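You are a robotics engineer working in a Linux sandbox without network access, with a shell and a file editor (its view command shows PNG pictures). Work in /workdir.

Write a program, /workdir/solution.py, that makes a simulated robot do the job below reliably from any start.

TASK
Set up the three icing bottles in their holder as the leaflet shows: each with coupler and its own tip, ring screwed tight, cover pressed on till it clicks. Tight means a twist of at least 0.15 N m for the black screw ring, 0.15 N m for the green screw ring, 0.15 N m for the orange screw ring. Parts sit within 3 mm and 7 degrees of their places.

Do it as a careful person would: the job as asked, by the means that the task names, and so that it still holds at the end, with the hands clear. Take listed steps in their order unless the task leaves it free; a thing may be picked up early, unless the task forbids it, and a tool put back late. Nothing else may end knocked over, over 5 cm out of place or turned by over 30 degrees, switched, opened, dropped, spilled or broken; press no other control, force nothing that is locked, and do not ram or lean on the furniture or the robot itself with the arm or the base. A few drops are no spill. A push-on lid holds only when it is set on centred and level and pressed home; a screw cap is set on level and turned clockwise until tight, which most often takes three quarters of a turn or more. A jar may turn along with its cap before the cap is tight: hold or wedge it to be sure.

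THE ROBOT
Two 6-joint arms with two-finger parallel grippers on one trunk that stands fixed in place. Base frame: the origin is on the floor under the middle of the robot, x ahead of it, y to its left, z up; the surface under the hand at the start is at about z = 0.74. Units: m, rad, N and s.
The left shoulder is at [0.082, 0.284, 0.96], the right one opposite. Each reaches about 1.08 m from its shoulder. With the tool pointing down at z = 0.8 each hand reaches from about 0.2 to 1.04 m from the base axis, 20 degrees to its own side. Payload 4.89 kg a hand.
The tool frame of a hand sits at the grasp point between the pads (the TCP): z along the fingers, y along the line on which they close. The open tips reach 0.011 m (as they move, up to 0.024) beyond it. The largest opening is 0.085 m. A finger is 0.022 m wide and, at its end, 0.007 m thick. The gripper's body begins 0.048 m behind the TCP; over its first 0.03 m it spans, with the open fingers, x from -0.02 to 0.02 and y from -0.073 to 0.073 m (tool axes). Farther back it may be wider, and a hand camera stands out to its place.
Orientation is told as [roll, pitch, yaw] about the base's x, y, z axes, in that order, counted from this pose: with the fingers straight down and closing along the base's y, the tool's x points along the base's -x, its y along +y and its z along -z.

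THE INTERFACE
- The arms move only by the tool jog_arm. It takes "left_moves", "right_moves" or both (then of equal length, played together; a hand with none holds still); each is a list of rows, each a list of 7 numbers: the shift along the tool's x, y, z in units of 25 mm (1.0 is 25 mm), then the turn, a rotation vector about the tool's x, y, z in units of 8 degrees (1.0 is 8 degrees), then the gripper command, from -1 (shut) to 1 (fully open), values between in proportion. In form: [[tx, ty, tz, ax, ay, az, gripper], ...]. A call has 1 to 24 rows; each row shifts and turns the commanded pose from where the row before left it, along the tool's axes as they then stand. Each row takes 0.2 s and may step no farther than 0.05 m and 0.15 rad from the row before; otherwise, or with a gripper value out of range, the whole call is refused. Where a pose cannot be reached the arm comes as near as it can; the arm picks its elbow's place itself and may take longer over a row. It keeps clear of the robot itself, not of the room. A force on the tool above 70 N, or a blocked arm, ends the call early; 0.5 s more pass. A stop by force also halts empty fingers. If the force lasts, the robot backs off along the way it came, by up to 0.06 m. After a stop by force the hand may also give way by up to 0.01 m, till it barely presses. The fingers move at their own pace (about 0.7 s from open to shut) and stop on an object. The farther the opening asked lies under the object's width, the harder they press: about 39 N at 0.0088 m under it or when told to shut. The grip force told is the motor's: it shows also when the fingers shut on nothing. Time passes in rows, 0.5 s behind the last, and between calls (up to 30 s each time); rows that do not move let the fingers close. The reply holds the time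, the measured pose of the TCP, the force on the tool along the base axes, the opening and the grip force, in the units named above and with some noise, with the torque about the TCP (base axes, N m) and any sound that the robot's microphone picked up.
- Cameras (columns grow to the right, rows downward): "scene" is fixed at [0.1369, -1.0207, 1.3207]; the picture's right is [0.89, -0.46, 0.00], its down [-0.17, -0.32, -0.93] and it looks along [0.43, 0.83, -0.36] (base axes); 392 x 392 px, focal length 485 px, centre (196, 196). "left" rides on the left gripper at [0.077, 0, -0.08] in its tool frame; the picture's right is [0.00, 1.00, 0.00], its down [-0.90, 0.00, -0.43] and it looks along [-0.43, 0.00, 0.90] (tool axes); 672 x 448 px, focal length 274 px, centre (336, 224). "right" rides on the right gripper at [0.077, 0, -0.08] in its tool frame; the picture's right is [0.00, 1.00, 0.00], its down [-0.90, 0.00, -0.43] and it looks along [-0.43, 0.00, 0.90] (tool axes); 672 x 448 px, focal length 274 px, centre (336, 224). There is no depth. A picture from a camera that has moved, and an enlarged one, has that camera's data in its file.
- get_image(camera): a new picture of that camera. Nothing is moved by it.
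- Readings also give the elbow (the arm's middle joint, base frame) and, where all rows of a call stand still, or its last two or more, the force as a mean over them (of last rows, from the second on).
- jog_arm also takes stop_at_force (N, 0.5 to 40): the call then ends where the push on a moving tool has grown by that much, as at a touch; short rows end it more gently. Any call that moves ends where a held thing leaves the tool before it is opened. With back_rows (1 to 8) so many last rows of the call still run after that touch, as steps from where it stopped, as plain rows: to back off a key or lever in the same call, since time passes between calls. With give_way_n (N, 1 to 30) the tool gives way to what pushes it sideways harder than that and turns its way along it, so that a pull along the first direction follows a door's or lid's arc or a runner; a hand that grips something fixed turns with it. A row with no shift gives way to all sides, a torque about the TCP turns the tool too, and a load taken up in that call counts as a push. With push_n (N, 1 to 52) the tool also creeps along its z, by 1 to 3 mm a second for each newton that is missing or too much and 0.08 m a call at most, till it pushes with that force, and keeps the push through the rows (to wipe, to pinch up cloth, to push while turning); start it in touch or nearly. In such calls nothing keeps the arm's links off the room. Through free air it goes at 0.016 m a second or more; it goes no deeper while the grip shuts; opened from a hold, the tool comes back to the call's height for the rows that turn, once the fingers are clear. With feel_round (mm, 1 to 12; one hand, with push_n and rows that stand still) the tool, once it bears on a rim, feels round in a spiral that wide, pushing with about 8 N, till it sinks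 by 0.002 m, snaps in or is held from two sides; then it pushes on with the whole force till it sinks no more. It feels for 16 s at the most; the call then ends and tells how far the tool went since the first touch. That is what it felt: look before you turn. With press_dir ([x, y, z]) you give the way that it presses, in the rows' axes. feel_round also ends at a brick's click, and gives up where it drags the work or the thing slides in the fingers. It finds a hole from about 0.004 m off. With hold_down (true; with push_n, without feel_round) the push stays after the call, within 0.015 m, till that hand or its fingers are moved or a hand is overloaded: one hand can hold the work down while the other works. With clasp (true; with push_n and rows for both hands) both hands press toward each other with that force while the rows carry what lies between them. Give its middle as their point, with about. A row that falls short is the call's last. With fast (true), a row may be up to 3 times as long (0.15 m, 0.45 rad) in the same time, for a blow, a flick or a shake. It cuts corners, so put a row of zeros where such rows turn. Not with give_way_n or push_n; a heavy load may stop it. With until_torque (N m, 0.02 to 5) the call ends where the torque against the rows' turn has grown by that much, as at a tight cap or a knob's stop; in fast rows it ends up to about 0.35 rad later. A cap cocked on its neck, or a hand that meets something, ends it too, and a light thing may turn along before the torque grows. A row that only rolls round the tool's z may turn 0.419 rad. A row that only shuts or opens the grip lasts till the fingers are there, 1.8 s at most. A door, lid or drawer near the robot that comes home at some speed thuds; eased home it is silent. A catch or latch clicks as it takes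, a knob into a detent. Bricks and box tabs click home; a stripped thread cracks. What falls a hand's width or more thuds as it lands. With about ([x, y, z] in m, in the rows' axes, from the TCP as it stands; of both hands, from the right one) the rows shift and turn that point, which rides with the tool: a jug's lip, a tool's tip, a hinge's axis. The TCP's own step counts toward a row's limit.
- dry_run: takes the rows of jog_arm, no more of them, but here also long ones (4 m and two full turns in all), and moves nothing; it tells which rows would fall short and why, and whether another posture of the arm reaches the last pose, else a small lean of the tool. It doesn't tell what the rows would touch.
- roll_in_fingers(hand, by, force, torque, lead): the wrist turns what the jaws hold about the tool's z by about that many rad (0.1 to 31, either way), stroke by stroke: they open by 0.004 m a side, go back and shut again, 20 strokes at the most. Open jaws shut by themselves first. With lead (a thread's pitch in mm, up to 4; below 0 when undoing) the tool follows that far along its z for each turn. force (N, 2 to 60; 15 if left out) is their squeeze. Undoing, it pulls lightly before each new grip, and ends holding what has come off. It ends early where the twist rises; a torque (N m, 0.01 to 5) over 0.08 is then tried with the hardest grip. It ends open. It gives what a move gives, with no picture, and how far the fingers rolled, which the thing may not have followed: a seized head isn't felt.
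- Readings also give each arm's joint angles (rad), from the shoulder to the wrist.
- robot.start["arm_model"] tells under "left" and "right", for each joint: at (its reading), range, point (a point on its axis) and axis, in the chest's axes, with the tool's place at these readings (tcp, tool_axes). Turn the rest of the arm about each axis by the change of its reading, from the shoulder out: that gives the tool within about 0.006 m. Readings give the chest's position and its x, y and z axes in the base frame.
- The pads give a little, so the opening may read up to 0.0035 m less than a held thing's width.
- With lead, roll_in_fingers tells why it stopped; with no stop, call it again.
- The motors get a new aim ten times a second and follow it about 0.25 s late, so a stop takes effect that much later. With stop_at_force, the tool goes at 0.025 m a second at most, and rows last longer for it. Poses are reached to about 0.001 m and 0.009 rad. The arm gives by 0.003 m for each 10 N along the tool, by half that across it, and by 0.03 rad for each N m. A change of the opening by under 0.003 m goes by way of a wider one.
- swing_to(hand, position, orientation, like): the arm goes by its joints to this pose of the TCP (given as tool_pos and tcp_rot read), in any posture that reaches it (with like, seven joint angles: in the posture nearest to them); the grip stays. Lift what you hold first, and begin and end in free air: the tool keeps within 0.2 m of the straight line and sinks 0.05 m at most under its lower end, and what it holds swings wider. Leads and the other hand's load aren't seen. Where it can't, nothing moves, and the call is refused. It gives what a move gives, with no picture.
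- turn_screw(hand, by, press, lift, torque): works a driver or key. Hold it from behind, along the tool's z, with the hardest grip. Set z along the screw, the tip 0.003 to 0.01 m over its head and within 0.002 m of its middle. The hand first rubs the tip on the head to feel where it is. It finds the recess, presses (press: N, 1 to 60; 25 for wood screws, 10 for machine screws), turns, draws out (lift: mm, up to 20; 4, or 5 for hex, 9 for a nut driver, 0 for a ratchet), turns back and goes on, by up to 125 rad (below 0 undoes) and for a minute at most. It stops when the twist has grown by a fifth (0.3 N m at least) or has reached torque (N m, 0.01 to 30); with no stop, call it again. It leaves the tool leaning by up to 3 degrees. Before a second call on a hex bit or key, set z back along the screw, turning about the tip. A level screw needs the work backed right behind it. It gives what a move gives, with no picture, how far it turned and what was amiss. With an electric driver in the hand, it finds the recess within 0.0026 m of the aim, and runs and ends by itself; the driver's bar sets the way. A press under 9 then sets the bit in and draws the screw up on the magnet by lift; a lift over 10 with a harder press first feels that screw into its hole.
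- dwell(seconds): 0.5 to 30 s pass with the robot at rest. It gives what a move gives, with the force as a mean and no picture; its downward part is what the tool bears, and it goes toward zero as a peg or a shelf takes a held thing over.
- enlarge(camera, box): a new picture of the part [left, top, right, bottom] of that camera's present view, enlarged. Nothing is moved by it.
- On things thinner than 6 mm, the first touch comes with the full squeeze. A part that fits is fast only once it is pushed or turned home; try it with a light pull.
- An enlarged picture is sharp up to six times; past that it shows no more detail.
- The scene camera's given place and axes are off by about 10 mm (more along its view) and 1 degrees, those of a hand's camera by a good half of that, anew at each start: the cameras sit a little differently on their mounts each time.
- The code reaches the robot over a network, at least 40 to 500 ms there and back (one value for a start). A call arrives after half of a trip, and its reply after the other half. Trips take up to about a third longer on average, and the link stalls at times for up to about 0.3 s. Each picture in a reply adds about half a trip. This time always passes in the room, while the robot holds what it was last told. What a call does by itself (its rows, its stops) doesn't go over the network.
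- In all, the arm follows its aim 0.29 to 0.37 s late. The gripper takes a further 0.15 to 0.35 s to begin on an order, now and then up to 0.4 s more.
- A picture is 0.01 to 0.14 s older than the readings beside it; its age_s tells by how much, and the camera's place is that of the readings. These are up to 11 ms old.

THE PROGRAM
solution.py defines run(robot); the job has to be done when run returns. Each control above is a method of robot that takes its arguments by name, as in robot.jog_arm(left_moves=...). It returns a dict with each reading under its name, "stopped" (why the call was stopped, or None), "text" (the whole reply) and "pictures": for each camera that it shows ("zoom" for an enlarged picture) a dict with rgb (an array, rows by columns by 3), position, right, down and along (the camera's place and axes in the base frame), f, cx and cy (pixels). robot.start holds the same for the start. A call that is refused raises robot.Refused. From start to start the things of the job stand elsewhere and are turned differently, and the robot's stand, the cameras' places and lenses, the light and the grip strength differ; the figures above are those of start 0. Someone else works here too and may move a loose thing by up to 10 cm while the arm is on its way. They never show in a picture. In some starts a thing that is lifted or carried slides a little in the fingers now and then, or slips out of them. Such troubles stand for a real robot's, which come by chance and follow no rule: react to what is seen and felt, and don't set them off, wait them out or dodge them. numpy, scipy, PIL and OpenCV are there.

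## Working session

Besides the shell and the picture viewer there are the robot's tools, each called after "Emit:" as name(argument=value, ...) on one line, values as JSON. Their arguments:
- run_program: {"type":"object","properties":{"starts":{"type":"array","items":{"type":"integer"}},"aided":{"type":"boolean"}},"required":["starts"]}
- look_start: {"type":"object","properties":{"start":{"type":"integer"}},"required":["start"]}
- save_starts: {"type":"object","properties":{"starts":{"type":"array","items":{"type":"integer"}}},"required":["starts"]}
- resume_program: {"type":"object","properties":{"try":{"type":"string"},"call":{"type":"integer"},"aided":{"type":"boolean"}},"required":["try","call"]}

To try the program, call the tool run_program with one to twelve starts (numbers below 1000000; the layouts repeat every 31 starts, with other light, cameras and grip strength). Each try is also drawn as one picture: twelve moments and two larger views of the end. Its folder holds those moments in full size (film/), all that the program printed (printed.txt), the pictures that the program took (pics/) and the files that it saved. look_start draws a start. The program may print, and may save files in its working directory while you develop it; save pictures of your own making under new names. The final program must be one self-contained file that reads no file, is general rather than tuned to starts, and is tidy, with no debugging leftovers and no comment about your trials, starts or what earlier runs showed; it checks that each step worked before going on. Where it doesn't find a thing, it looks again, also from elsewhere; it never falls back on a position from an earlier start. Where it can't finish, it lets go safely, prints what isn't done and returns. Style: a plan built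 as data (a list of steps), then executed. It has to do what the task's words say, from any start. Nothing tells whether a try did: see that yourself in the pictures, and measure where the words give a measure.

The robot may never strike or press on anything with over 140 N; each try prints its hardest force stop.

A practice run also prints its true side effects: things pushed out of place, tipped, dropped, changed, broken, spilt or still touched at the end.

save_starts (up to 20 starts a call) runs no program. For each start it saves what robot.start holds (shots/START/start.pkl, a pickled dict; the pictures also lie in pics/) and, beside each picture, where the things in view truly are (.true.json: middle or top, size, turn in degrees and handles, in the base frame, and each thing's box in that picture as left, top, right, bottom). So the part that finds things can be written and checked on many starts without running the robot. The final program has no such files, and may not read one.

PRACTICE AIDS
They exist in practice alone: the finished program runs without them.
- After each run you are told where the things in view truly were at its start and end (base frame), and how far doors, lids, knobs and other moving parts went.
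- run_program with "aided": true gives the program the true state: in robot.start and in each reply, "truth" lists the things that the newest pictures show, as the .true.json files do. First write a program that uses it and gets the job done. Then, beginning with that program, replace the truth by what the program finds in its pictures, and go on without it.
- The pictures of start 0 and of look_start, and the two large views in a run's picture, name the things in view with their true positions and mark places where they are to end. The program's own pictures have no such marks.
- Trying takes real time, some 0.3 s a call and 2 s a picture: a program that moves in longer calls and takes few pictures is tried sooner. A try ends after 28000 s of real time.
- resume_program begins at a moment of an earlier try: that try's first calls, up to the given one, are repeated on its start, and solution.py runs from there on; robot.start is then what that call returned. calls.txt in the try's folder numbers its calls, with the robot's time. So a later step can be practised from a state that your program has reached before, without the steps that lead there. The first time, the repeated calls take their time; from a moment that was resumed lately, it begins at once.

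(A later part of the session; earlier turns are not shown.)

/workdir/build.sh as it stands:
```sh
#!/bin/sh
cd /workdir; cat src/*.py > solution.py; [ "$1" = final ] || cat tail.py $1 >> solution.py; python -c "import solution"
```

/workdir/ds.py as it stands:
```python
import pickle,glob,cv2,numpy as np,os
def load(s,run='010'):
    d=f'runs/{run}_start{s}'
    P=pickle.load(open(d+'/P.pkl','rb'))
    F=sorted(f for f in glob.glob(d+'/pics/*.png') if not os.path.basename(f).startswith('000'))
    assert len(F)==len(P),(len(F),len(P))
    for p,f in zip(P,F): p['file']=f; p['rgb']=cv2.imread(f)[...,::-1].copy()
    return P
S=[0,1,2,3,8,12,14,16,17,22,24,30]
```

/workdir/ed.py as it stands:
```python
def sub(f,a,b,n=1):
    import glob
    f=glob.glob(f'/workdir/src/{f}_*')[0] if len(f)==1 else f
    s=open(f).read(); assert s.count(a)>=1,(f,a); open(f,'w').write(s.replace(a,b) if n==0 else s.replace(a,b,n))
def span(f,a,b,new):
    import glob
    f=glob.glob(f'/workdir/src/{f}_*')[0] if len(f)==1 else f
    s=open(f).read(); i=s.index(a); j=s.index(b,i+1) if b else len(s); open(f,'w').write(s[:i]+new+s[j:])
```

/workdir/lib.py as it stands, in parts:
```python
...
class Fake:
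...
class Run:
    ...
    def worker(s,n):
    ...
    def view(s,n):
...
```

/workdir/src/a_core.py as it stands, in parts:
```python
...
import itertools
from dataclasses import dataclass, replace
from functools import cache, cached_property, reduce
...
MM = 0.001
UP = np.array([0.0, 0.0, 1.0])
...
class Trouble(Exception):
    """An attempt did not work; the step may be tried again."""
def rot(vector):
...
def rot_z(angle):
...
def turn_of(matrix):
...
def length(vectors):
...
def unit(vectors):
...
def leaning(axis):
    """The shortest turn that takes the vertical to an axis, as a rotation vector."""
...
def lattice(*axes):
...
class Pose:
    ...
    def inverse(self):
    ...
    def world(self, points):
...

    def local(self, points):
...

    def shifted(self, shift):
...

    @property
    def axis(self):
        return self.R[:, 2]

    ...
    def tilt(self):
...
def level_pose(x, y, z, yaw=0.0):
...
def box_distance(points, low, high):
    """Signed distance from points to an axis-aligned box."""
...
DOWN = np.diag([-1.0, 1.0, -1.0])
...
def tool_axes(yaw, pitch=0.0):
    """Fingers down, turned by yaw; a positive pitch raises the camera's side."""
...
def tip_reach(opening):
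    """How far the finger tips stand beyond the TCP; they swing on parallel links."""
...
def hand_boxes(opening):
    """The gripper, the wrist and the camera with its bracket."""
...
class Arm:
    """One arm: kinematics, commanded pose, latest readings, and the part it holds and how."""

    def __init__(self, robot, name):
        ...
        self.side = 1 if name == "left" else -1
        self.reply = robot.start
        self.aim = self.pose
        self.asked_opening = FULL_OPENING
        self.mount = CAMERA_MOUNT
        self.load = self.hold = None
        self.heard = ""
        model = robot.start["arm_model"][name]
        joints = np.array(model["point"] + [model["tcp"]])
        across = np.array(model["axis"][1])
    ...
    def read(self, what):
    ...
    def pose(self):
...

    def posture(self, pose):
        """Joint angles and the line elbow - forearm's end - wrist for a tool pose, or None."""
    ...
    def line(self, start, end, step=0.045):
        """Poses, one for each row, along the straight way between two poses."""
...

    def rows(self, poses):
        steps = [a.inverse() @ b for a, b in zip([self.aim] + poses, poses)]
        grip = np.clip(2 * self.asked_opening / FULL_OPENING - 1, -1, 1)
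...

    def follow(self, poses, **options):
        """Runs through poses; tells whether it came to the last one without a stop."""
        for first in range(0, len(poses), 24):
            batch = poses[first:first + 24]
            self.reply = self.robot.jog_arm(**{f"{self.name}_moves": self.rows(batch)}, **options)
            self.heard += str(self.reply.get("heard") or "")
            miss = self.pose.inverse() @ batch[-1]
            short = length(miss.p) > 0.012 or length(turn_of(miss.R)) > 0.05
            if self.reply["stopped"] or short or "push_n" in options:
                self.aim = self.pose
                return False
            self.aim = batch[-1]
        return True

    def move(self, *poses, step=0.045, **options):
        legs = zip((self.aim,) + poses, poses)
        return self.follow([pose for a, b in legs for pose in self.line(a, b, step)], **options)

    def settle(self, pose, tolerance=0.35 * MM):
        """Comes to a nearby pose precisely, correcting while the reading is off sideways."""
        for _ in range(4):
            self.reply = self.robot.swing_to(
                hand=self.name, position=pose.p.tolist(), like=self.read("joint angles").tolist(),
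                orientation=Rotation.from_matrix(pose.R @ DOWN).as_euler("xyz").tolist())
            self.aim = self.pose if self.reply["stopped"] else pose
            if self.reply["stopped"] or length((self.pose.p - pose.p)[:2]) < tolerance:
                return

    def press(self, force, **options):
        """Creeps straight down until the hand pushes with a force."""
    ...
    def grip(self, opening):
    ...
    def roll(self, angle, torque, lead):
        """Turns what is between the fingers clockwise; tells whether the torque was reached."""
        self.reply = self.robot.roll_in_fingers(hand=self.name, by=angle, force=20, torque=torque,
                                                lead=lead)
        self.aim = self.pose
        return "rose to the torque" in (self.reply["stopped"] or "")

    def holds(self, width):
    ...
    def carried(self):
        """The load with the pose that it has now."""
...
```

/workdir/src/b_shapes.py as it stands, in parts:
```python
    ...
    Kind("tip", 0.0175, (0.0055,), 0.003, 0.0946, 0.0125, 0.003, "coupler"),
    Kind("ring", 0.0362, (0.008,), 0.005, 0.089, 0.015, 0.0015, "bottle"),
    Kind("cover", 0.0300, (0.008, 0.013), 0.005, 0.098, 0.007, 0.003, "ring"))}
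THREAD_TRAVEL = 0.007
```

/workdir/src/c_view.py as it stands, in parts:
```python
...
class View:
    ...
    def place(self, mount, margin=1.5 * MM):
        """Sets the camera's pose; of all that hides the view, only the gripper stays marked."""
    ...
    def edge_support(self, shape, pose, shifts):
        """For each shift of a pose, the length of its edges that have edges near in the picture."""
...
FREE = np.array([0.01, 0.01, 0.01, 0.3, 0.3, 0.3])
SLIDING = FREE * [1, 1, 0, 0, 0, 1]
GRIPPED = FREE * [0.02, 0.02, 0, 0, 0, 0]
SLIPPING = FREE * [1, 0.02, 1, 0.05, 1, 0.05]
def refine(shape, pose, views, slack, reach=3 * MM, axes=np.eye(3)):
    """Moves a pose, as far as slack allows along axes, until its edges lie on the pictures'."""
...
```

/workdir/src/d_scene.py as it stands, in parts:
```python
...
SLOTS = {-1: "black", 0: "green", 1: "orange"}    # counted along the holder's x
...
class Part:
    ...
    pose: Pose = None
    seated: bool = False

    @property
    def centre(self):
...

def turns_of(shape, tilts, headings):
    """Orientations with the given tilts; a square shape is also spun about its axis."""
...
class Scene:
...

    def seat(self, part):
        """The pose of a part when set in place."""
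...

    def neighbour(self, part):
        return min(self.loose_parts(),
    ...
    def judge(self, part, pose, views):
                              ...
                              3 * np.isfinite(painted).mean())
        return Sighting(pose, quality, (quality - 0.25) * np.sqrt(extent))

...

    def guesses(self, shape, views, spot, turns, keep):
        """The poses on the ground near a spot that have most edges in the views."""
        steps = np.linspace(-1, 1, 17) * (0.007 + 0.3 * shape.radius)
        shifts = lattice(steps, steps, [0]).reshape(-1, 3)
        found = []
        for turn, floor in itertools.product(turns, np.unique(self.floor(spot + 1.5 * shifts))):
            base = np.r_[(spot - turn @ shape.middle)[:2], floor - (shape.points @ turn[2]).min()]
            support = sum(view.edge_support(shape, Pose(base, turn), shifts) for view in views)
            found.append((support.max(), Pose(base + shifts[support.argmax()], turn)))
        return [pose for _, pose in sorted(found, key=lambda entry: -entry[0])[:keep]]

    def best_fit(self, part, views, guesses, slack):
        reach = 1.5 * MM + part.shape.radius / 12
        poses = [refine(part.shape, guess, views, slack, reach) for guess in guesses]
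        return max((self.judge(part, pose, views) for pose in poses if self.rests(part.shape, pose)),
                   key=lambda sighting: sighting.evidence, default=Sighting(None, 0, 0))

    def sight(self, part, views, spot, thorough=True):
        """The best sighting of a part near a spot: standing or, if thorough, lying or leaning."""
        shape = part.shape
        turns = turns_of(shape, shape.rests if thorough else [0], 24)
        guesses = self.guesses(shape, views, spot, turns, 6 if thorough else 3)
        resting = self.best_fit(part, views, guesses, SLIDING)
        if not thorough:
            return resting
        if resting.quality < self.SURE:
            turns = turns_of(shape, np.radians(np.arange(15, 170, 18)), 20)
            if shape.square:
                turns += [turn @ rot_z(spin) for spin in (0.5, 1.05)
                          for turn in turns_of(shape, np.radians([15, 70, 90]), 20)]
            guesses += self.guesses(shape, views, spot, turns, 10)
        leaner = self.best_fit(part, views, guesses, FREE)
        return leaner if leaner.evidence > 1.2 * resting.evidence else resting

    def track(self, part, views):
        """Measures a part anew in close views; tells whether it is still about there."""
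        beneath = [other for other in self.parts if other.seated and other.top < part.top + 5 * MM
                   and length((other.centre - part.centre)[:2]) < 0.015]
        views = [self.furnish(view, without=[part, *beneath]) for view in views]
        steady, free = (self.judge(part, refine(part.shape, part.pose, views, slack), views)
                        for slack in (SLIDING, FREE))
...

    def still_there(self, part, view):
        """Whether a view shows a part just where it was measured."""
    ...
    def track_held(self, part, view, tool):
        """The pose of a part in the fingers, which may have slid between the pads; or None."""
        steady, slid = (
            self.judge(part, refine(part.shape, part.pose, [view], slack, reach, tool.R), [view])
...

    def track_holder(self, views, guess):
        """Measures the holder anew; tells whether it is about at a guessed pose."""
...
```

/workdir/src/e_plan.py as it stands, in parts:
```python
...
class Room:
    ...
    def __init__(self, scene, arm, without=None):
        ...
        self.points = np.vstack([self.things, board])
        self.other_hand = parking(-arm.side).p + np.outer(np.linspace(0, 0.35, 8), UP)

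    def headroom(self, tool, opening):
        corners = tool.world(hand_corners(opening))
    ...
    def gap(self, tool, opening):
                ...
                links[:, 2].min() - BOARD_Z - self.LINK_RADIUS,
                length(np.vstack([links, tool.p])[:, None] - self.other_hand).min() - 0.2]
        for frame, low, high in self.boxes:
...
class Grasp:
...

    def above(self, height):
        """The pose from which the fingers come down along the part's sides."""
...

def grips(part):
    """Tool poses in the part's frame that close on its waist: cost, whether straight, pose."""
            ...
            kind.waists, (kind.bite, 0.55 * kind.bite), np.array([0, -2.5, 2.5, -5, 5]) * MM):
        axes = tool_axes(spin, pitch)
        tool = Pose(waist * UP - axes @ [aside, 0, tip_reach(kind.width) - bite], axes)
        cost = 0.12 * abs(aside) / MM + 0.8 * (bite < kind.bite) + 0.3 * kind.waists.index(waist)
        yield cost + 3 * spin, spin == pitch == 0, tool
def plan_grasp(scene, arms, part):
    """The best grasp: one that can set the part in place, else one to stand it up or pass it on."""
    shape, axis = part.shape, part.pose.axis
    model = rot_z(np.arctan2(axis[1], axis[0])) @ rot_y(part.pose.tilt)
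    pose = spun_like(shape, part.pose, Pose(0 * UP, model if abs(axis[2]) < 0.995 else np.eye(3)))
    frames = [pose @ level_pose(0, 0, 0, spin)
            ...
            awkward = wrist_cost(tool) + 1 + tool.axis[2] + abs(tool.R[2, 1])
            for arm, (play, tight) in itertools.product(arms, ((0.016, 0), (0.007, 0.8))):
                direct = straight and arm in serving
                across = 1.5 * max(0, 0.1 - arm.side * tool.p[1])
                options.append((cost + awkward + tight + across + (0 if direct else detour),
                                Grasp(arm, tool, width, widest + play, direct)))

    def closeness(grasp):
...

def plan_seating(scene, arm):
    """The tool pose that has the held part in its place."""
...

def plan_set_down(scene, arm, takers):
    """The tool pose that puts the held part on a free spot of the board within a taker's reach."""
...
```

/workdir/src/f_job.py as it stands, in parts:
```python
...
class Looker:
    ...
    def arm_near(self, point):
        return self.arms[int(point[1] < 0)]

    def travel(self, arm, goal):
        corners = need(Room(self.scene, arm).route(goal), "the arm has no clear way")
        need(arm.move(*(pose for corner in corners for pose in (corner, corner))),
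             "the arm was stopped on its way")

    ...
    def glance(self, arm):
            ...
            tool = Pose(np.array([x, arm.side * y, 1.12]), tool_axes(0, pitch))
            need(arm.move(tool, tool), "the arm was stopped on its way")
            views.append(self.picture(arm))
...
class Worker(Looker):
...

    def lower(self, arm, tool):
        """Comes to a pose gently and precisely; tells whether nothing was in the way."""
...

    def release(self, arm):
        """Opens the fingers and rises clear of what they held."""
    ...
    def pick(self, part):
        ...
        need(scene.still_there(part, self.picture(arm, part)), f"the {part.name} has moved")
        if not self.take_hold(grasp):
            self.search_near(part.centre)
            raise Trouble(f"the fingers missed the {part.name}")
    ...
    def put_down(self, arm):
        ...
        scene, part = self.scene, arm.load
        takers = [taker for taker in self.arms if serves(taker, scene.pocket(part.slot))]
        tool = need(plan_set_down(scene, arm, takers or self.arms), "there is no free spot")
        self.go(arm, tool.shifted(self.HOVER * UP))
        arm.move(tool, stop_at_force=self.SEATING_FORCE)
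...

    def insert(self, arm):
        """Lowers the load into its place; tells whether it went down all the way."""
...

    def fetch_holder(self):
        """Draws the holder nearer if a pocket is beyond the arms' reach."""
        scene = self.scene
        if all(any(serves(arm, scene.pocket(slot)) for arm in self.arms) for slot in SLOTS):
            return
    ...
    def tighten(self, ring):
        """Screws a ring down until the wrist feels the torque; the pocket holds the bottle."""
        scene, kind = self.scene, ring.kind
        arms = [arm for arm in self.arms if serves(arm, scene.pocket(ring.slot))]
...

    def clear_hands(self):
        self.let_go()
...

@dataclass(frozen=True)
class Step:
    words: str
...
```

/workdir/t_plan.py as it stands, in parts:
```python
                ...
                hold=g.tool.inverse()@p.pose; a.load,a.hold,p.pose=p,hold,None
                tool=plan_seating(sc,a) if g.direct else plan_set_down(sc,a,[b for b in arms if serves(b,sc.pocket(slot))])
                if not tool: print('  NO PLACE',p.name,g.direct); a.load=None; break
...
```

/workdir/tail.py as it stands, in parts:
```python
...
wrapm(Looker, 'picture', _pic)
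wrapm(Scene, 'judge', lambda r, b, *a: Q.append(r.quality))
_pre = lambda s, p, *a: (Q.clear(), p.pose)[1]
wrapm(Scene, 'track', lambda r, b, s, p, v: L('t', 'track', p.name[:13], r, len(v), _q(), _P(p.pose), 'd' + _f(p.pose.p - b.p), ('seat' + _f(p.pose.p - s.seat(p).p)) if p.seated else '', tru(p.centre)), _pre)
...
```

```bash
cd /workdir && cat > t.py <<'E'
from lib import *
import collections,re
D=pickle.load(open('runs/012_start3/dry.pkl','rb')); A={n:Arm(Fake(3),n) for n in ('left','right')}
rows=[]
for n,ps,r in D:
    a=A[n]; m=re.search(r'row (\d+)',r['text']); k=int(m[1])-1 if m else None
    for i,p in enumerate(ps[:k+1] if m else ps):
        L=a.posture(Pose(*p))[1]*[1,a.side,1]; pts=link_points(L)
        d=length((pts-[0.0,-.1,0])[:,:2]).min(); e=length((pts-[.08,-.33,0])[:,:2]).min()
        rows.append((d,e,i==k))
        if i==k: print(n,p[0],L[1:].ravel(),round(d,2),round(e,2),'body' in r['text'])
R=np.array(rows); print(np.percentile(R[:,0],[0,1,5,25]),np.percentile(R[:,1],[0,1,5,25]))
a=A['right']; print(a.posture(parking(-1))[1])
E
python t.py
```

```text
left [ 0.41 -0.41  0.78] [ 0.35 -0.16  0.84  0.23 -0.22  0.84  0.26 -0.28  0.92] 0.26 0.18 False
left [ 0.42 -0.39  0.85] [ 0.36 -0.28  1.03  0.24 -0.33  1.03  0.28 -0.42  1.04] 0.26 0.16 False
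left [ 0.33 -0.25  1.09] [ 0.31 -0.2   1.31  0.18 -0.25  1.31  0.22 -0.34  1.28] 0.24 0.13 False
left [ 0.39 -0.1   0.78] [ 0.26 -0.    0.84  0.14 -0.06  0.84  0.18 -0.14  0.89] 0.15 0.22 True
right [ 0.46 -0.18  1.  ] [ 0.37  0.15  1.14  0.28  0.05  1.14  0.35 -0.01  1.1 ] 0.32 0.42 True
left [ 0.55 -0.38  0.85] [ 0.42 -0.29  0.93  0.3  -0.35  0.93  0.35 -0.44  0.97] 0.29 0.22 True
right [0.36 0.22 0.86] [ 0.34 -0.16  1.07  0.22 -0.21  1.07  0.26 -0.3   1.06] 0.24 0.17 False
left [ 0.54 -0.15  0.81] [ 0.44 -0.13  0.96  0.33 -0.21  0.96  0.39 -0.29  0.94] 0.35 0.28 True
[0.15 0.25 0.32 0.4 ] [0.13 0.24 0.37 0.59]
[[-0.05 -0.28  1.35]
 [ 0.19 -0.59  1.34]
 [ 0.3  -0.5   1.34]
 [ 0.36 -0.58  1.34]]
```

```bash
cd /workdir && cat > t.py <<'E'
from lib import *
import collections,re
D=pickle.load(open('runs/012_start3/dry.pkl','rb')); A={n:Arm(Fake(3),n) for n in ('left','right')}
rows=[]
for n,ps,r in D:
    a=A[n]; m=re.search(r'row (\d+)',r['text']); k=int(m[1])-1 if m else None
    for i,p in enumerate(ps[:k+1] if m else ps):
        q,L=a.posture(Pose(*p)); fore=np.linspace(L[0],L[1],12); B=hand_boxes(.085)
        d=box_distance(Pose(*p).local(fore),*B[-1]).min(); e=box_distance(Pose(*p).local(fore)[:,None],B[:-2,0],B[:-2,1]).min()
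        rows.append((d,e,i==k))
        if i==k: print(n,q,round(d,3),round(e,3),'body' in r['text'])
R=np.array(rows); print(np.sort(R[R[:,2]==0,0])[:30]*1e3,np.sort(R[R[:,2]==0,1])[:20]*1e3)
E
python t.py
cat > t2.py <<'E'
from lib import *
# two-view free fits of seated parts, and single-view guide fits
for name in sys.argv[1:]:
    r=Run(name)
    for n in r.M:
        m=r.M[n]
        if not m['part']: continue
        w=r.worker(n); p=w.part; sc=w.scene
        if not p.seated or w.arm.load or r.M[n-1]['part']!=p.name or r.worker(n-1).arm.load: continue
        beneath=[o for o in sc.parts if o.seated and o.top<p.top+.005 and o.slot==p.slot]
        V=[sc.furnish(r.view(k),beneath) for k in (n-1,n)]
        a=refine(p.shape,p.pose,V,SLIDING); f=refine(p.shape,a,V,FREE); up=refine(p.shape,p.pose.shifted(-.003*UP),V,SLIDING); f2=refine(p.shape,up,V,FREE)
        print(name,n,f'{p.name[:13]:13}',(a.p-sc.pocket(p.slot).p)[:2]*1e3,'free dz %.1f %.1f tilt %.1f'%((f.p-a.p)[2]*1e3,(f2.p-a.p)[2]*1e3,np.degrees(f.tilt)),np.array([sc.judge(p,x,V).quality for x in (a,f,up)]))
E
python t2.py 011_start29 011_start10 | cut -c5-
```

```text
left [ 1.11  1.16  0.    1.25  3.3   1.88 -2.85] 0.148 0.128 False
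left [ 1.16  1.13  0.    0.73  1.99  2.19 -2.89] 0.115 0.096 False
left [ 1.19  0.71  0.    0.79  1.27  2.19 -0.94] 0.059 0.124 False
left [1.12 0.93 0.   1.88 3.28 2.63 1.22] 0.094 0.047 True
right [0.72 0.21 0.   1.99 1.81 2.67 0.62] 0.085 0.045 True
left [1.1  1.4  0.   0.42 2.2  2.6  1.1 ] 0.098 0.051 True
right [1.12 0.77 0.   1.31 1.94 2.12 2.1 ] 0.103 0.13 False
left [ 0.96  0.99  0.    1.22  2.    2.57 -1.89] 0.095 0.052 True
[18.1  33.49 36.47 37.25 40.48 42.09 43.97 44.81 46.5  47.4  48.33 50.43 52.53 52.74 56.52 56.69 57.8  60.71 64.38 67.07 67.18 67.26 67.49 68.56 68.61 68.8  68.94 70.29 70.92 70.93] [57.39 58.15 59.28 61.98 64.02 64.44 66.13 66.14 66.7  67.1  67.24 67.66 68.75 70.22 70.32 71.06 71.95 73.53 73.56 73.63]
start29 43 black bottle  [0.04 0.1 ] free dz -0.4 -0.4 tilt 0.2 [0.77 0.79 0.56]
start29 50 green bottle  [ 0.11 -0.11] free dz 0.1 0.0 tilt 0.0 [0.8  0.8  0.51]
start29 57 orange bottle [ 0.64 -0.1 ] free dz -0.2 -0.2 tilt 0.2 [0.8  0.79 0.56]
start29 65 coupler for t [-0.62  0.06] free dz -0.3 -0.3 tilt 0.1 [0.82 0.84 0.67]
start29 73 coupler for t [0.08 0.23] free dz 0.2 0.2 tilt 0.0 [0.84 0.84 0.64]
start29 81 coupler for t [ 0.64 -0.36] free dz 0.2 0.1 tilt 0.0 [0.86 0.86 0.6 ]
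start29 89 silver round  [-0.43 -0.24] free dz 0.3 -3.8 tilt 0.2 [0.86 0.89 0.66]
start29 97 gold grass ti [ 0.49 -0.03] free dz -0.3 -0.4 tilt 0.1 [0.9  0.91 0.63]
start29 105 pink star tip [ 0.31 -0.21] free dz 0.1 0.1 tilt 0.3 [0.79 0.79 0.55]
start29 113 black ring    [-0.21  0.44] free dz 1.0 1.0 tilt 0.7 [0.72 0.83 0.5 ]
start29 116 black ring    [ 0.31 -0.18] free dz 0.2 0.1 tilt 0.5 [0.84 0.84 0.55]
start29 124 green ring    [ 0.94 -0.34] free dz 0.2 0.2 tilt 0.9 [0.8  0.8  0.52]
start29 127 green ring    [-0.56 -0.37] free dz 0.4 0.3 tilt 0.5 [0.81 0.82 0.49]
start29 135 orange ring   [ 0.51 -0.28] free dz 1.1 1.2 tilt 0.2 [0.71 0.8  0.5 ]
start29 138 orange ring   [-0.4  -0.21] free dz 0.1 0.0 tilt 0.3 [0.82 0.86 0.55]
start29 146 black cover   [-0.1 -0. ] free dz 0.6 0.6 tilt 0.2 [0.82 0.85 0.56]
start29 154 green cover   [-0.34  0.07] free dz 0.3 0.3 tilt 0.2 [0.88 0.9  0.52]
start29 172 orange cover  [ 0.11 -0.31] free dz 0.7 0.7 tilt 0.2 [0.82 0.86 0.54]
start10 43 black bottle  [0.51 0.73] free dz -0.4 -0.4 tilt 0.2 [0.81 0.82 0.51]
start10 50 green bottle  [-0.24 -0.38] free dz 0.1 0.0 tilt 0.1 [0.78 0.79 0.47]
start10 60 orange bottle [ 0.22 -0.03] free dz -0.3 -0.3 tilt 0.2 [0.78 0.79 0.53]
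start10 68 coupler for t [0.71 0.82] free dz -0.2 -0.2 tilt 0.1 [0.9  0.9  0.66]
start10 76 coupler for t [ 0.01 -0.3 ] free dz -0.5 -0.5 tilt 0.1 [0.83 0.87 0.68]
start10 84 coupler for t [ 0.99 -0.38] free dz -0.0 -0.0 tilt 0.2 [0.88 0.88 0.64]
start10 92 silver round  [0.38 0.67] free dz 1.2 -0.4 tilt 3.9 [0.87 0.58 0.63]
start10 110 gold grass ti [ 0.11 -0.14] free dz -0.5 -0.5 tilt 0.1 [0.88 0.92 0.62]
start10 118 pink star tip [ 0.99 -0.25] free dz -0.5 -0.5 tilt 0.1 [0.76 0.77 0.54]
start10 126 black ring    [0.51 0.72] free dz -0.0 -0.0 tilt 0.2 [0.86 0.85 0.51]
start10 129 black ring    [ 0.05 -0.1 ] free dz -0.3 -0.3 tilt 0.3 [0.85 0.87 0.57]
start10 140 green ring    [-0.39 -0.88] free dz 0.6 0.6 tilt 0.2 [0.82 0.86 0.49]
start10 143 green ring    [-0.16 -0.18] free dz -0.2 -0.2 tilt 0.1 [0.84 0.84 0.55]
start10 151 orange ring   [ 0.44 -0.73] free dz 0.1 0.1 tilt 0.1 [0.81 0.82 0.54]
start10 154 orange ring   [-0.36  0.41] free dz -0.7 -0.7 tilt 0.3 [0.78 0.8  0.59]
start10 157 orange ring   [-0.71 -0.55] free dz 0.2 0.2 tilt 0.4 [0.83 0.85 0.56]
start10 160 orange ring   [-0.33  0.31] free dz -0.5 -0.6 tilt 0.1 [0.8  0.81 0.61]
start10 168 black cover   [0.21 0.  ] free dz 0.4 0.4 tilt 0.3 [0.85 0.85 0.56]
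start10 176 green cover   [0.24 0.13] free dz -0.3 -0.2 tilt 0.2 [0.9  0.9  0.54]
start10 187 orange cover  [ 0.39 -0.01] free dz 0.4 0.4 tilt 0.3 [0.88 0.88 0.55]
```

```bash
cd /workdir && python - <<'E'
from ed import *
import re
# --- arm: the measured pose is the only pose
sub('a','''        self.reply = robot.start
        self.aim = self.pose
''','''        self.heard = ""
        self.note(robot.start)
''')
sub('a','''        self.load = self.hold = None
        self.heard = ""
''','''        self.load = self.hold = None
''')
sub('a','kinematics, commanded pose, latest','kinematics, latest')
span('a','''    @property
    def pose(self):
        turn''','    def posture','''    def note(self, reply):
        self.reply = reply
        self.heard += str(reply.get("heard") or "")
        turn = Rotation.from_euler("xyz", self.read("tcp_rot")).as_matrix()
        self.pose = Pose(self.read("tool_pos"), turn @ DOWN)
        self.opening = float(self.read("opening"))

''')
span('a','    def follow','    def press','''    def follow(self, poses, **options):
        """Runs through poses; tells whether it came to the last one without a stop."""
        for first in range(0, len(poses), 24):
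            batch = poses[first:first + 24]
            rows = self.rows(poses[first - 1] if first else self.pose, batch)
            self.note(self.robot.jog_arm(**{f"{self.name}_moves": rows}, **options))
            miss = self.pose.inverse() @ batch[-1]
            if self.reply["stopped"] or length(miss.p) > 0.02 or length(turn_of(miss.R)) > 0.07:
                return False
        return True

    def move(self, *poses, step=0.045, **options):
        """Goes straight from pose to pose, with a pause at each so as not to cut the corner."""
        legs = zip((self.pose,) + poses, poses)
        return self.follow([pose for a, b in legs for pose in self.line(a, b, step) + [b]],
                           **options)

    def settle(self, pose, tolerance=0.35 * MM):
        """Comes to a nearby pose precisely, correcting while the reading is off sideways."""
        for _ in range(4):
            self.note(self.robot.swing_to(
                hand=self.name, position=pose.p.tolist(), like=self.read("joint angles").tolist(),
                orientation=Rotation.from_matrix(pose.R @ DOWN).as_euler("xyz").tolist()))
            if self.reply["stopped"] or length((self.pose.p - pose.p)[:2]) < tolerance:
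                return

''')
sub('a','def rows(self, poses):','def rows(self, start, poses):')
sub('a','zip([self.aim] + poses','zip([start] + poses')
sub('a','''        self.reply = self.robot.roll_in_fingers(hand=self.name, by=angle, force=20, torque=torque,
                                                lead=lead)
        self.aim = self.pose
''','''        self.note(self.robot.roll_in_fingers(hand=self.name, by=angle, force=20, torque=torque,
                                             lead=lead))
''')
for f in 'aef': sub(f,'.aim','.pose',0)
sub('lib.py','a.aim','a.pose',0); sub('t_plan.py','a.aim','a.pose',0); sub('tail.py','a.aim','a.pose',0)
E
grep -h swing_to runs/011_start29/o.txt | awk '{print $2,$(NF-2),$(NF-1),$NF}' | head -70 | paste - - - - -
```

```text
c87 err[-0.1 0.3 0.1]	c94 err[-0.0 -0.7 0.1]	c95 err[-0.0 -0.7 0.1]	c96 err[-0.0 -0.7 0.1]	c97 err[-0.0 -0.7 0.1]
c113 err[-0.1 -0.1 -0.7]	c120 err[-0.0 -0.3 0.3]	c136 err[-0.6 0.1 -0.1]	c137 err[-0.6 0.1 -0.1]	c138 err[-0.6 0.1 -0.1]
c139 err[-0.6 0.1 -0.1]	c146 err[0.4 0.4 -0.5]	c147 err[0.4 0.4 -0.5]	c148 err[0.4 0.4 -0.5]	c149 err[0.4 0.4 -0.5]
c168 err[0.4 0.5 0.1]	c169 err[0.3 0.6 0.1]	c170 err[0.3 0.6 0.1]	c171 err[0.3 0.6 0.1]	c179 err[-0.2 -0.2 0.2]
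c196 err[0.5 -0.1 -0.2]	c197 err[0.5 -0.1 -0.3]	c198 err[0.5 -0.1 -0.3]	c199 err[0.5 -0.1 -0.3]	c207 err[-0.1 0.1 -0.2]
c222 err[0.4 0.4 -0.0]	c223 err[0.4 0.3 -0.1]	c224 err[0.4 0.3 -0.1]	c225 err[0.4 0.3 -0.1]	c233 err[0.1 -0.6 -0.3]
c234 err[0.2 -0.6 -0.3]	c235 err[0.2 -0.6 -0.3]	c236 err[0.2 -0.6 -0.3]	c253 err[-0.3 0.0 0.3]	c261 err[0.2 0.1 0.2]
c276 err[0.3 -0.1 0.3]	c277 err[0.2 -0.1 0.2]	c285 err[-0.3 -0.4 -0.2]	c286 err[-0.3 -0.4 -0.1]	c287 err[-0.3 -0.4 -0.1]
c288 err[-0.2 -0.4 -0.1]	c303 err[0.0 0.1 0.3]	c311 err[-0.3 0.1 0.2]	c326 err[0.2 -0.2 -0.4]	c334 err[-0.4 -0.0 -0.4]
c335 err[-0.4 0.1 -0.4]	c336 err[-0.4 -0.0 -0.4]	c337 err[-0.4 -0.0 -0.4]	c348 err[0.2 -0.3 -0.1]	c351 err[-0.0 -0.5 -0.4]
c352 err[0.1 -0.5 -0.3]	c353 err[0.1 -0.5 -0.3]	c354 err[0.1 -0.5 -0.3]	c357 err[0.4 0.0 0.2]	c358 err[0.4 0.0 0.2]
c359 err[0.3 0.0 0.2]	c374 err[-0.2 0.2 -0.5]	c382 err[0.1 0.4 0.2]	c383 err[0.2 0.4 0.2]	c384 err[0.2 0.4 0.2]
c385 err[0.2 0.4 0.2]	c396 err[-0.6 -0.2 -0.2]	c397 err[-0.6 -0.2 -0.3]	c398 err[-0.6 -0.2 -0.3]	c399 err[-0.6 -0.2 -0.3]
c402 err[-0.2 -0.5 0.3]	c403 err[-0.2 -0.5 0.3]	c404 err[-0.2 -0.5 0.3]	c405 err[-0.2 -0.5 0.3]	c408 err[0.1 -0.2 -0.3]
```

```bash
cd /workdir && python - <<'E'
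from ed import *
span('a','    def settle','    def press','''    def swing(self, pose):
        self.note(self.robot.swing_to(
            hand=self.name, position=pose.p.tolist(), like=self.read("joint angles").tolist(),
            orientation=Rotation.from_matrix(pose.R @ DOWN).as_euler("xyz").tolist()))

    def settle(self, pose, tolerance):
        """Comes to a nearby pose precisely, anew from above while the reading is off sideways."""
        self.swing(pose)
        for _ in range(6):
            if self.reply["stopped"] or length((self.pose.p - pose.p)[:2]) < tolerance:
                return
            self.swing(pose.shifted(3 * MM * UP))
            self.swing(pose)

''')
sub('b','0.089, 0.015, 0.0015,','0.0895, 0.015, 0.0025,')
sub('b','THREAD_TRAVEL = 0.007','THREAD_TRAVEL = 0.0075')
sub('a','import dataclass, replace','import dataclass, field, replace')
sub('d','''    seated: bool = False
''','''    pressed: bool = False
    seated: bool = False
    grasps: list = field(default_factory=list)
''')
span('d','    def seat(self','    def neighbour','''    def seat(self, part, sunk=0.0):
        """The pose of a part when set in place."""
        pocket, guide = self.pocket(part.slot), self.guide(part)
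        x, y, _ = guide.pose.p if guide else pocket.p
        return Pose(np.array([x, y, pocket.p[2] + part.kind.seat - sunk]), pocket.R)

    def misfit(self, part, sunk=0.0):
        """How far a part is from its place: sideways, in height and in tilt."""
        x, y, z = self.pocket(part.slot).local(part.pose.p)
        return np.array([max(abs(x), abs(y)), abs(z - part.kind.seat + sunk), part.pose.tilt])

    def near_place(self, part):
        return all(self.misfit(part) < [0.007, part.kind.entry + 0.003, 0.35])

    def confirm(self, part, sunk=0.0):
        """Counts a part as seated if it was measured in its place; tells whether it was."""
        if not all(self.misfit(part, sunk) < [2.7 * MM, 1.9 * MM, np.radians(5)]):
            return False
        part.pose = level_pose(*part.pose.p[:2], self.seat(part, sunk).p[2], part.pose.yaw)
        part.seated = True
        return True

''')
span('d','    def guesses','    def still_there','''    def guesses(self, shape, views, spot, turns, keep):
        """The poses on the ground near a spot that have most edges in the views."""
        shifts = flat_shifts(0.007 + 0.3 * shape.radius)
        bases = [Pose(np.r_[(spot - turn @ shape.middle)[:2], z - min(shape.points @ turn[2])], turn)
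                 for turn in turns for z in np.unique(self.floor(spot + 1.5 * shifts))]
        return best_supported(shape, views, bases, shifts, keep)

    def best_fit(self, part, views, guesses, slack, axes=np.eye(3), grounded=True):
        reach = 1.5 * MM + part.shape.radius / 12
        poses = [refine(part.shape, guess, views, slack, reach, axes) for guess in guesses]
        return max((self.judge(part, pose, views) for pose in poses
                    if not grounded or self.rests(part.shape, pose)), default=Sighting(0, 0, None))

    def sight(self, part, views, spot, thorough=True):
        """The best sighting of a part near a spot: standing or, if thorough, lying or leaning."""
        shape = part.shape
        turns = turns_of(shape, shape.rests if thorough else [0], 24)
        guesses = self.guesses(shape, views, spot, turns, 6 if thorough else 3)
        resting = self.best_fit(part, views, guesses, SLIDING)
        if not thorough:
            return resting
        if resting.quality < self.SURE:
            turns = turns_of(shape, np.radians(np.arange(15, 170, 18)), 20)
            if shape.square:
                turns += [turn @ rot_z(spin) for spin in (0.5, 1.05)
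                          for turn in turns_of(shape, np.radians([15, 70, 90]), 20)]
            guesses += self.guesses(shape, views, spot, turns, 10)
        return resting.unless_beaten(self.best_fit(part, views, guesses, FREE))

    def track(self, part, views):
        """Measures a part anew in close views; tells whether it is still about there."""
        beneath = [other for other in self.parts if other.seated and other.top < part.top + 5 * MM
                   and length((other.centre - part.centre)[:2]) < 0.015]
        views = [self.furnish(view, without=[part, *beneath]) for view in views]
        best = self.best_fit(part, views, [part.pose], SLIDING, grounded=False)
        if len(views) > 1:
            best = best.unless_beaten(self.best_fit(part, views, [part.pose], FREE, grounded=False))
        if best.quality < self.SURE and not beneath:
            best = max(best, self.sight(part, views, part.centre))
        elif best.quality < self.SURE + 0.1 and len(views) > 1:
            bases = [Pose(part.pose.p + rise * MM * UP, turn) for rise in range(0, 16, 3)
                     for turn in turns_of(part.shape, (0, 0.2, 0.4), 30)]
            guesses = best_supported(part.shape, views, bases, flat_shifts(0.007), 6)
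            best = best.unless_beaten(self.best_fit(part, views, guesses, FREE, grounded=False))
        if best.quality > self.LIKELY:
            part.pose = best.pose
        return best.quality > self.LIKELY

''')
span('d','''        steady, slid = (''','    def track_holder','''        shape, views = part.shape, [view]
        turns = [rot(angle * tool.R[:, 1]) @ part.pose.R for angle in np.linspace(-0.5, 0.5, 9)]
        bases = [Pose(part.centre - turn @ shape.middle, turn) for turn in turns]
        guesses = best_supported(shape, views, bases, flat_shifts(0.01) @ tool.R.T[[0, 2, 1]], 2)
        steady = self.best_fit(part, views, [part.pose], GRIPPED, tool.R, grounded=False)
        slid = self.best_fit(part, views, [part.pose, *guesses], SLIPPING, tool.R, grounded=False)
        best = steady.unless_beaten(slid)
        return best.pose if best.quality > self.LIKELY else None

''')
span('d','''@dataclass(frozen=True)
class Sighting''','def turns_of','''@dataclass(frozen=True, order=True)
class Sighting:
    evidence: float
    quality: float
    pose: Pose = field(compare=False)

    def unless_beaten(self, rival):
        """This sighting, unless one that was fitted more freely is clearly better."""
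        return rival if rival.evidence > 1.2 * self.evidence else self


def flat_shifts(reach):
    return lattice(*[np.linspace(-reach, reach, 17)] * 2, [0]).reshape(-1, 3)


def best_supported(shape, views, poses, shifts, keep):
    """Shifts each pose to where the views have most edges for it, and keeps the best ones."""
    supports = np.array([sum(view.edge_support(shape, pose, shifts) for view in views)
                         for pose in poses])
    return [poses[k].shifted(shifts[supports[k].argmax()])
            for k in np.argsort(-supports.max(1))[:keep]]


''')
sub('d','Sighting(pose, quality, (quality - 0.25) * np.sqrt(extent))','Sighting((quality - 0.25) * np.sqrt(extent), quality, pose)')
# --- planner
sub('e','''        self.other_hand = parking(-arm.side).p + np.outer(np.linspace(0, 0.35, 8), UP)
''','''        self.other_hand = parking(-arm.side).p + np.outer(np.linspace(0, 0.35, 8), UP)
        self.body = np.array([[0.0, -0.1], [0.08, -0.33]]) * [1, arm.side]
''')
sub('e','''self.other_hand).min() - 0.2]''','''self.other_hand).min() - 0.2,
                length(links[:, None, :2] - self.body).min() - 0.27,
                box_distance(tool.local(links[:8, None]), boxes[:-2, 0], boxes[:-2, 1]).min() - 0.06]''')
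sub('e','''            for arm, (play, tight) in itertools.product(arms, ((0.016, 0), (0.007, 0.8))):
                direct = straight and arm in serving
                across = 1.5 * max(0, 0.1 - arm.side * tool.p[1])
                options.append((cost + awkward + tight + across + (0 if direct else detour),
''','''            for arm, (play, tight) in itertools.product(arms, ((0.016, 0), (0.007, 0.8))):
                direct = straight and arm in serving
                across = 1.5 * max(0, 0.1 - arm.side * tool.p[1])
                stale = sum(2 * old.likeness(tool) for old in part.grasps if old.arm is arm)
                options.append((cost + awkward + tight + across + stale + (0 if direct else detour),
''')
sub('e','''    def above(self''','''    def likeness(self, tool):
        """1 for a tool that is turned as in this grasp, falling to 0 for one that is not."""
        return np.exp(6 * (np.vdot(self.tool.R, tool.R) - 3))

    def above(self''')
sub('e','''    """The best grasp: one that can set the part in place, else one to stand it up or pass it on."""''','''    """The best grasp: one that can set the part in place, else one to stand it up or pass it on.

    Grasps like those that were tried before count as worse.
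    """''')
span('e','def plan_seating','def plan_set_down','''def plan_seating(scene, arm, part, hold, askew=0 * UP):
    """The tool pose that holds a part in its place, closing along askew if that is given."""
    room = Room(scene, arm, without=part)
    yaws = np.radians(np.arange(0, 360, 90 if part.shape.square else 10))
    tools = [scene.seat(part) @ level_pose(0, 0, 0, yaw) @ hold.inverse() for yaw in yaws]

    def closeness(tool):
        return crowding(min(room.gap(tool.shifted(h * UP), part.kind.width + RELEASE_PLAY)
                            for h in (0.01, 0.05)))

    return cheapest([(wrist_cost(tool) + 1 - abs(askew @ tool.R[:, 1]), tool) for tool in tools],
                    closeness)


''')
sub('e','''def grips(part):''','''def waist_grip(kind, waist, bite, axes=DOWN, aside=0.0):
    """The tool's pose in a part's frame when the pads hold its waist."""
    return Pose(waist * UP - axes @ [aside, 0, tip_reach(kind.width) - bite], axes)


def grips(part):''')
sub('e','''        axes = tool_axes(spin, pitch)
        tool = Pose(waist * UP - axes @ [aside, 0, tip_reach(kind.width) - bite], axes)
''','''        tool = waist_grip(kind, waist, bite, tool_axes(spin, pitch), aside)
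''')
sub('t_plan.py','plan_seating(sc,a)','plan_seating(sc,a,p,hold)')
# --- job
sub('f','''        return self.arms[int(point[1] < 0)]
''','''        return min((arm for arm in self.arms if arm.side * point[1] > -0.2),
                   key=lambda arm: length(arm.pose.p - point))
''')
sub('f','''        need(arm.move(*(pose for corner in corners for pose in (corner, corner))),
             "the arm was stopped on its way")''','''        need(arm.move(*corners), "the arm was stopped on its way")''')
sub('f','arm.move(tool, tool)','arm.move(tool)')
span('f','    def lower','    def release','''    def lower(self, arm, *poses, tolerance=MM):
        """Comes to the last pose gently and precisely; tells whether nothing was in the way."""
        if not arm.move(*poses, stop_at_force=self.TOUCH_FORCE):
            return False
        arm.settle(poses[-1], tolerance)
        return True

    def take_hold(self, grasp):
        """Comes down from above a grasp and closes; backs off if the thing is not felt there."""
        arm = grasp.arm
        if self.lower(arm, grasp.above(self.HOVER), grasp.tool):
            arm.grip(grasp.width - self.SQUEEZE)
            if arm.holds(grasp.width):
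                return True
            arm.grip(grasp.opening)
        arm.move(grasp.above(self.HOVER))
        return False

''')
sub('f','''        if not self.take_hold(grasp):
            self.search_near''','''        part.grasps.append(grasp)
        part.pressed = False
        if not self.take_hold(grasp):
            self.search_near''')
sub('f','''        takers = [taker for taker in self.arms if serves(taker, scene.pocket(part.slot))]
        tool = need(plan_set_down(scene, arm, takers or self.arms), "there is no free spot")
''','''        takers = self.serving(part.slot) or self.arms
        tool = need(plan_set_down(scene, arm, takers), "there is no free spot")
''')
span('f','    def insert','    def fetch_holder','''    def press_home(self, arm, part, tool):
        """Presses a held part down, a cover till it clicks; notes whether it went all the way."""
        arm.heard = ""
        arm.press(self.SEATING_FORCE)
        part.pressed = arm.pose.p[2] - tool.p[2] < part.kind.short
        for force in self.SNAP_FORCES if part.pressed and part.kind.name == "cover" else ():
            if "snap" not in arm.heard:
                arm.press(force)
        return part.pressed

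    def insert(self, arm):
        """Lowers the load into its place; tells whether it went down all the way."""
        scene, part, kind = self.scene, arm.load, arm.load.kind
        tool = need(plan_seating(scene, arm, part, arm.hold), "the hand has no room at the holder")
        self.go(arm, tool.shifted((kind.entry + self.HOVER) * UP))
        self.check_holder(arm)
        if length((scene.seat(part).p - arm.carried().pose.p)[:2]) > 0.015:
            return False
        if guide := scene.guide(part):
            need(scene.track(guide, [self.picture(arm, guide)]), f"the {guide.name} is not clear")
        self.check_hold(arm)
        tool = spun_like(part.shape, scene.seat(part), arm.carried().pose) @ arm.hold.inverse()
        way = [tool.shifted((kind.entry + height) * UP) for height in (0.04, 0.003)]
        return self.lower(arm, *way, tolerance=0.3 * MM) and self.press_home(arm, part, tool)

    def bring(self, part):
        """Carries a part to its place or, if it cannot go there yet, to a better spot."""
        grasp = self.pick(part) or self.pick(self.scene.neighbour(part))
        arm = need(grasp, f"the fingers have no room at the {part.name}").arm
        for _ in range(3 if grasp.direct and arm.load is part else 0):
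            if self.insert(arm):
                break
        if self.scene.near_place(arm.carried()):
            self.release(arm)
        else:
            self.put_down(arm)

    def reach_over(self, part, askew=0 * UP):
        """Holds the open fingers over a part's place; gives the grasp that would hold it there."""
        scene, kind, before = self.scene, part.kind, self.scene.seat(part)
        arm = need(min(self.serving(part.slot), key=lambda arm: length(arm.pose.p - before.p),
                       default=None), "the holder is out of reach")
        hold = waist_grip(kind, kind.waists[0], kind.bite).inverse()
        tool = need(plan_seating(scene, arm, part, hold, askew), "the hand has no room")
        arm.asked_opening = kind.width + RELEASE_PLAY
        self.go(arm, tool.shifted((kind.entry + self.HOVER) * UP))
        self.check_holder(arm)
        need(length(scene.seat(part).p - before.p) < 1.5 * MM, "the holder has moved")
        return Grasp(arm, tool, kind.width, arm.asked_opening)

    def reseat(self, part):
        """Closes on a part that sits askew in its place, which centres it, and presses it home."""
        off = part.centre - self.scene.seat(part).world(part.shape.middle)
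        grasp = self.reach_over(part, unit(off * [1, 1, 0]))
        if self.take_hold(replace(grasp, tool=grasp.tool.shifted(max(off[2], 3 * MM) * UP))):
            self.press_home(grasp.arm, part, grasp.tool.shifted(max(3 * MM - off[2], 0) * UP))
            self.release(grasp.arm)

    def fit(self, part):
        """Looks and acts in turn until a part is seen in its place."""
        for _ in range(6):
            self.fetch_holder()
            self.locate(part)
            if part.pressed and self.scene.confirm(part):
                return
            if self.scene.near_place(part):
                self.reseat(part)
            else:
                self.bring(part)
            if part.pressed:
                part.pose = spun_like(part.shape, self.scene.seat(part), part.pose)
        raise Trouble(f"the {part.name} is not in its place yet")

    def serving(self, slot):
        return [arm for arm in self.arms if serves(arm, self.scene.pocket(slot))]

''')
sub('f','''        if all(any(serves(arm, scene.pocket(slot)) for arm in self.arms) for slot in SLOTS):''','''        if all(map(self.serving, SLOTS)):''')
span('f','''        scene, kind = self.scene, ring.kind''','    def clear_hands','''        grasp = self.reach_over(ring)
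        arm = grasp.arm
        tool = Pose(np.r_[ring.pose.p[:2], grasp.tool.p[2] - THREAD_TRAVEL / 2], grasp.tool.R)
        need(self.lower(arm, tool.shifted(self.HOVER * UP)), "the hand has no room")
        tight = any(self.lower(arm, tool) and arm.roll(8, self.TORQUE, self.LEAD) for _ in range(5))
        arm.grip(grasp.opening)
        arm.move(arm.pose.shifted(self.HOVER * UP))
        need(tight, f"the {ring.name} does not get tight")
        ring.pose = self.scene.seat(ring, THREAD_TRAVEL)
        need(self.inspect(arm, ring) and self.scene.confirm(ring, THREAD_TRAVEL),
             f"the {ring.name} has not gone down its thread")

    def let_go(self):
        """Leaves no load in a hand: puts it down, or notes that it has fallen."""
        for arm in self.arms:
            if arm.load and arm.read("gripper_force") > 3:
                self.put_down(arm)
            elif part := arm.load:
                self.release(arm)
                part.pose = level_pose(*part.centre[:2], self.scene.floor(part.centre))

''')
sub('tail.py',"""wrapm(Scene, 'judge', lambda r, b, *a: Q.append(r.quality))""","""wrapm(Scene, 'judge', lambda r, b, *a: Q.append(r.quality))
wrapm(Worker, 'reseat', lambda *a: 0, lambda w, p: print('reseat', p.name))""")
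E
./build.sh && python t_plan.py 3 16 17
```

```text
== 3 ['lr', 'lr', 'lr']
  silver round t r tilt 107 hold 100 lean 7 gap 2.5 open 37 [-5.   -0.   21.42] -> tilt 107 drop 0.3 3 3 4s
  silver round t l tilt 107 hold 80 lean 27 gap 30.0 open 37 [-2.5  -0.   21.42] -> tilt 14 drop 2.7 3 3 2s
  pink star tip  r tilt 101 hold -40 lean 61 gap 9.9 open 37 [-2.5   0.   21.42] -> tilt 0 drop 7.1 3 3 2s
== 16 ['lr', 'lr', 'l']
  coupler for th l tilt 125 hold 80 lean 47 gap 28.9 open 34 [ 5.   -0.   22.08] -> tilt 14 drop 5.9 3 3 3s
  black ring     r tilt 35 hold -10 lean 25 gap 4.7 open 53 [ 0.   -0.   18.15] -> tilt 0 drop 0.4 3 3 2s
== 17 ['l', 'lr', 'lr']
  black bottle   l tilt 66 hold -70 lean 4 gap 6.3 open 60 [ 0.   -0.   10.14] -> tilt 7 drop 0.3 3 3 3s
  silver round t r tilt 0 hold 0 lean 0 gap 11.5 open 37 [ 0.    0.   21.42] -> tilt 0 drop 0.3 3 3 2s
```

```bash
cd /workdir && python - <<'E'
from ed import *
sub('f','''        part.pressed = False
''','')
sub('f','''                return
            if self.scene.near_place(part):''','''                return
            part.pressed = False
            if self.scene.near_place(part):''')
E
./build.sh
```

```text
(no output)
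```

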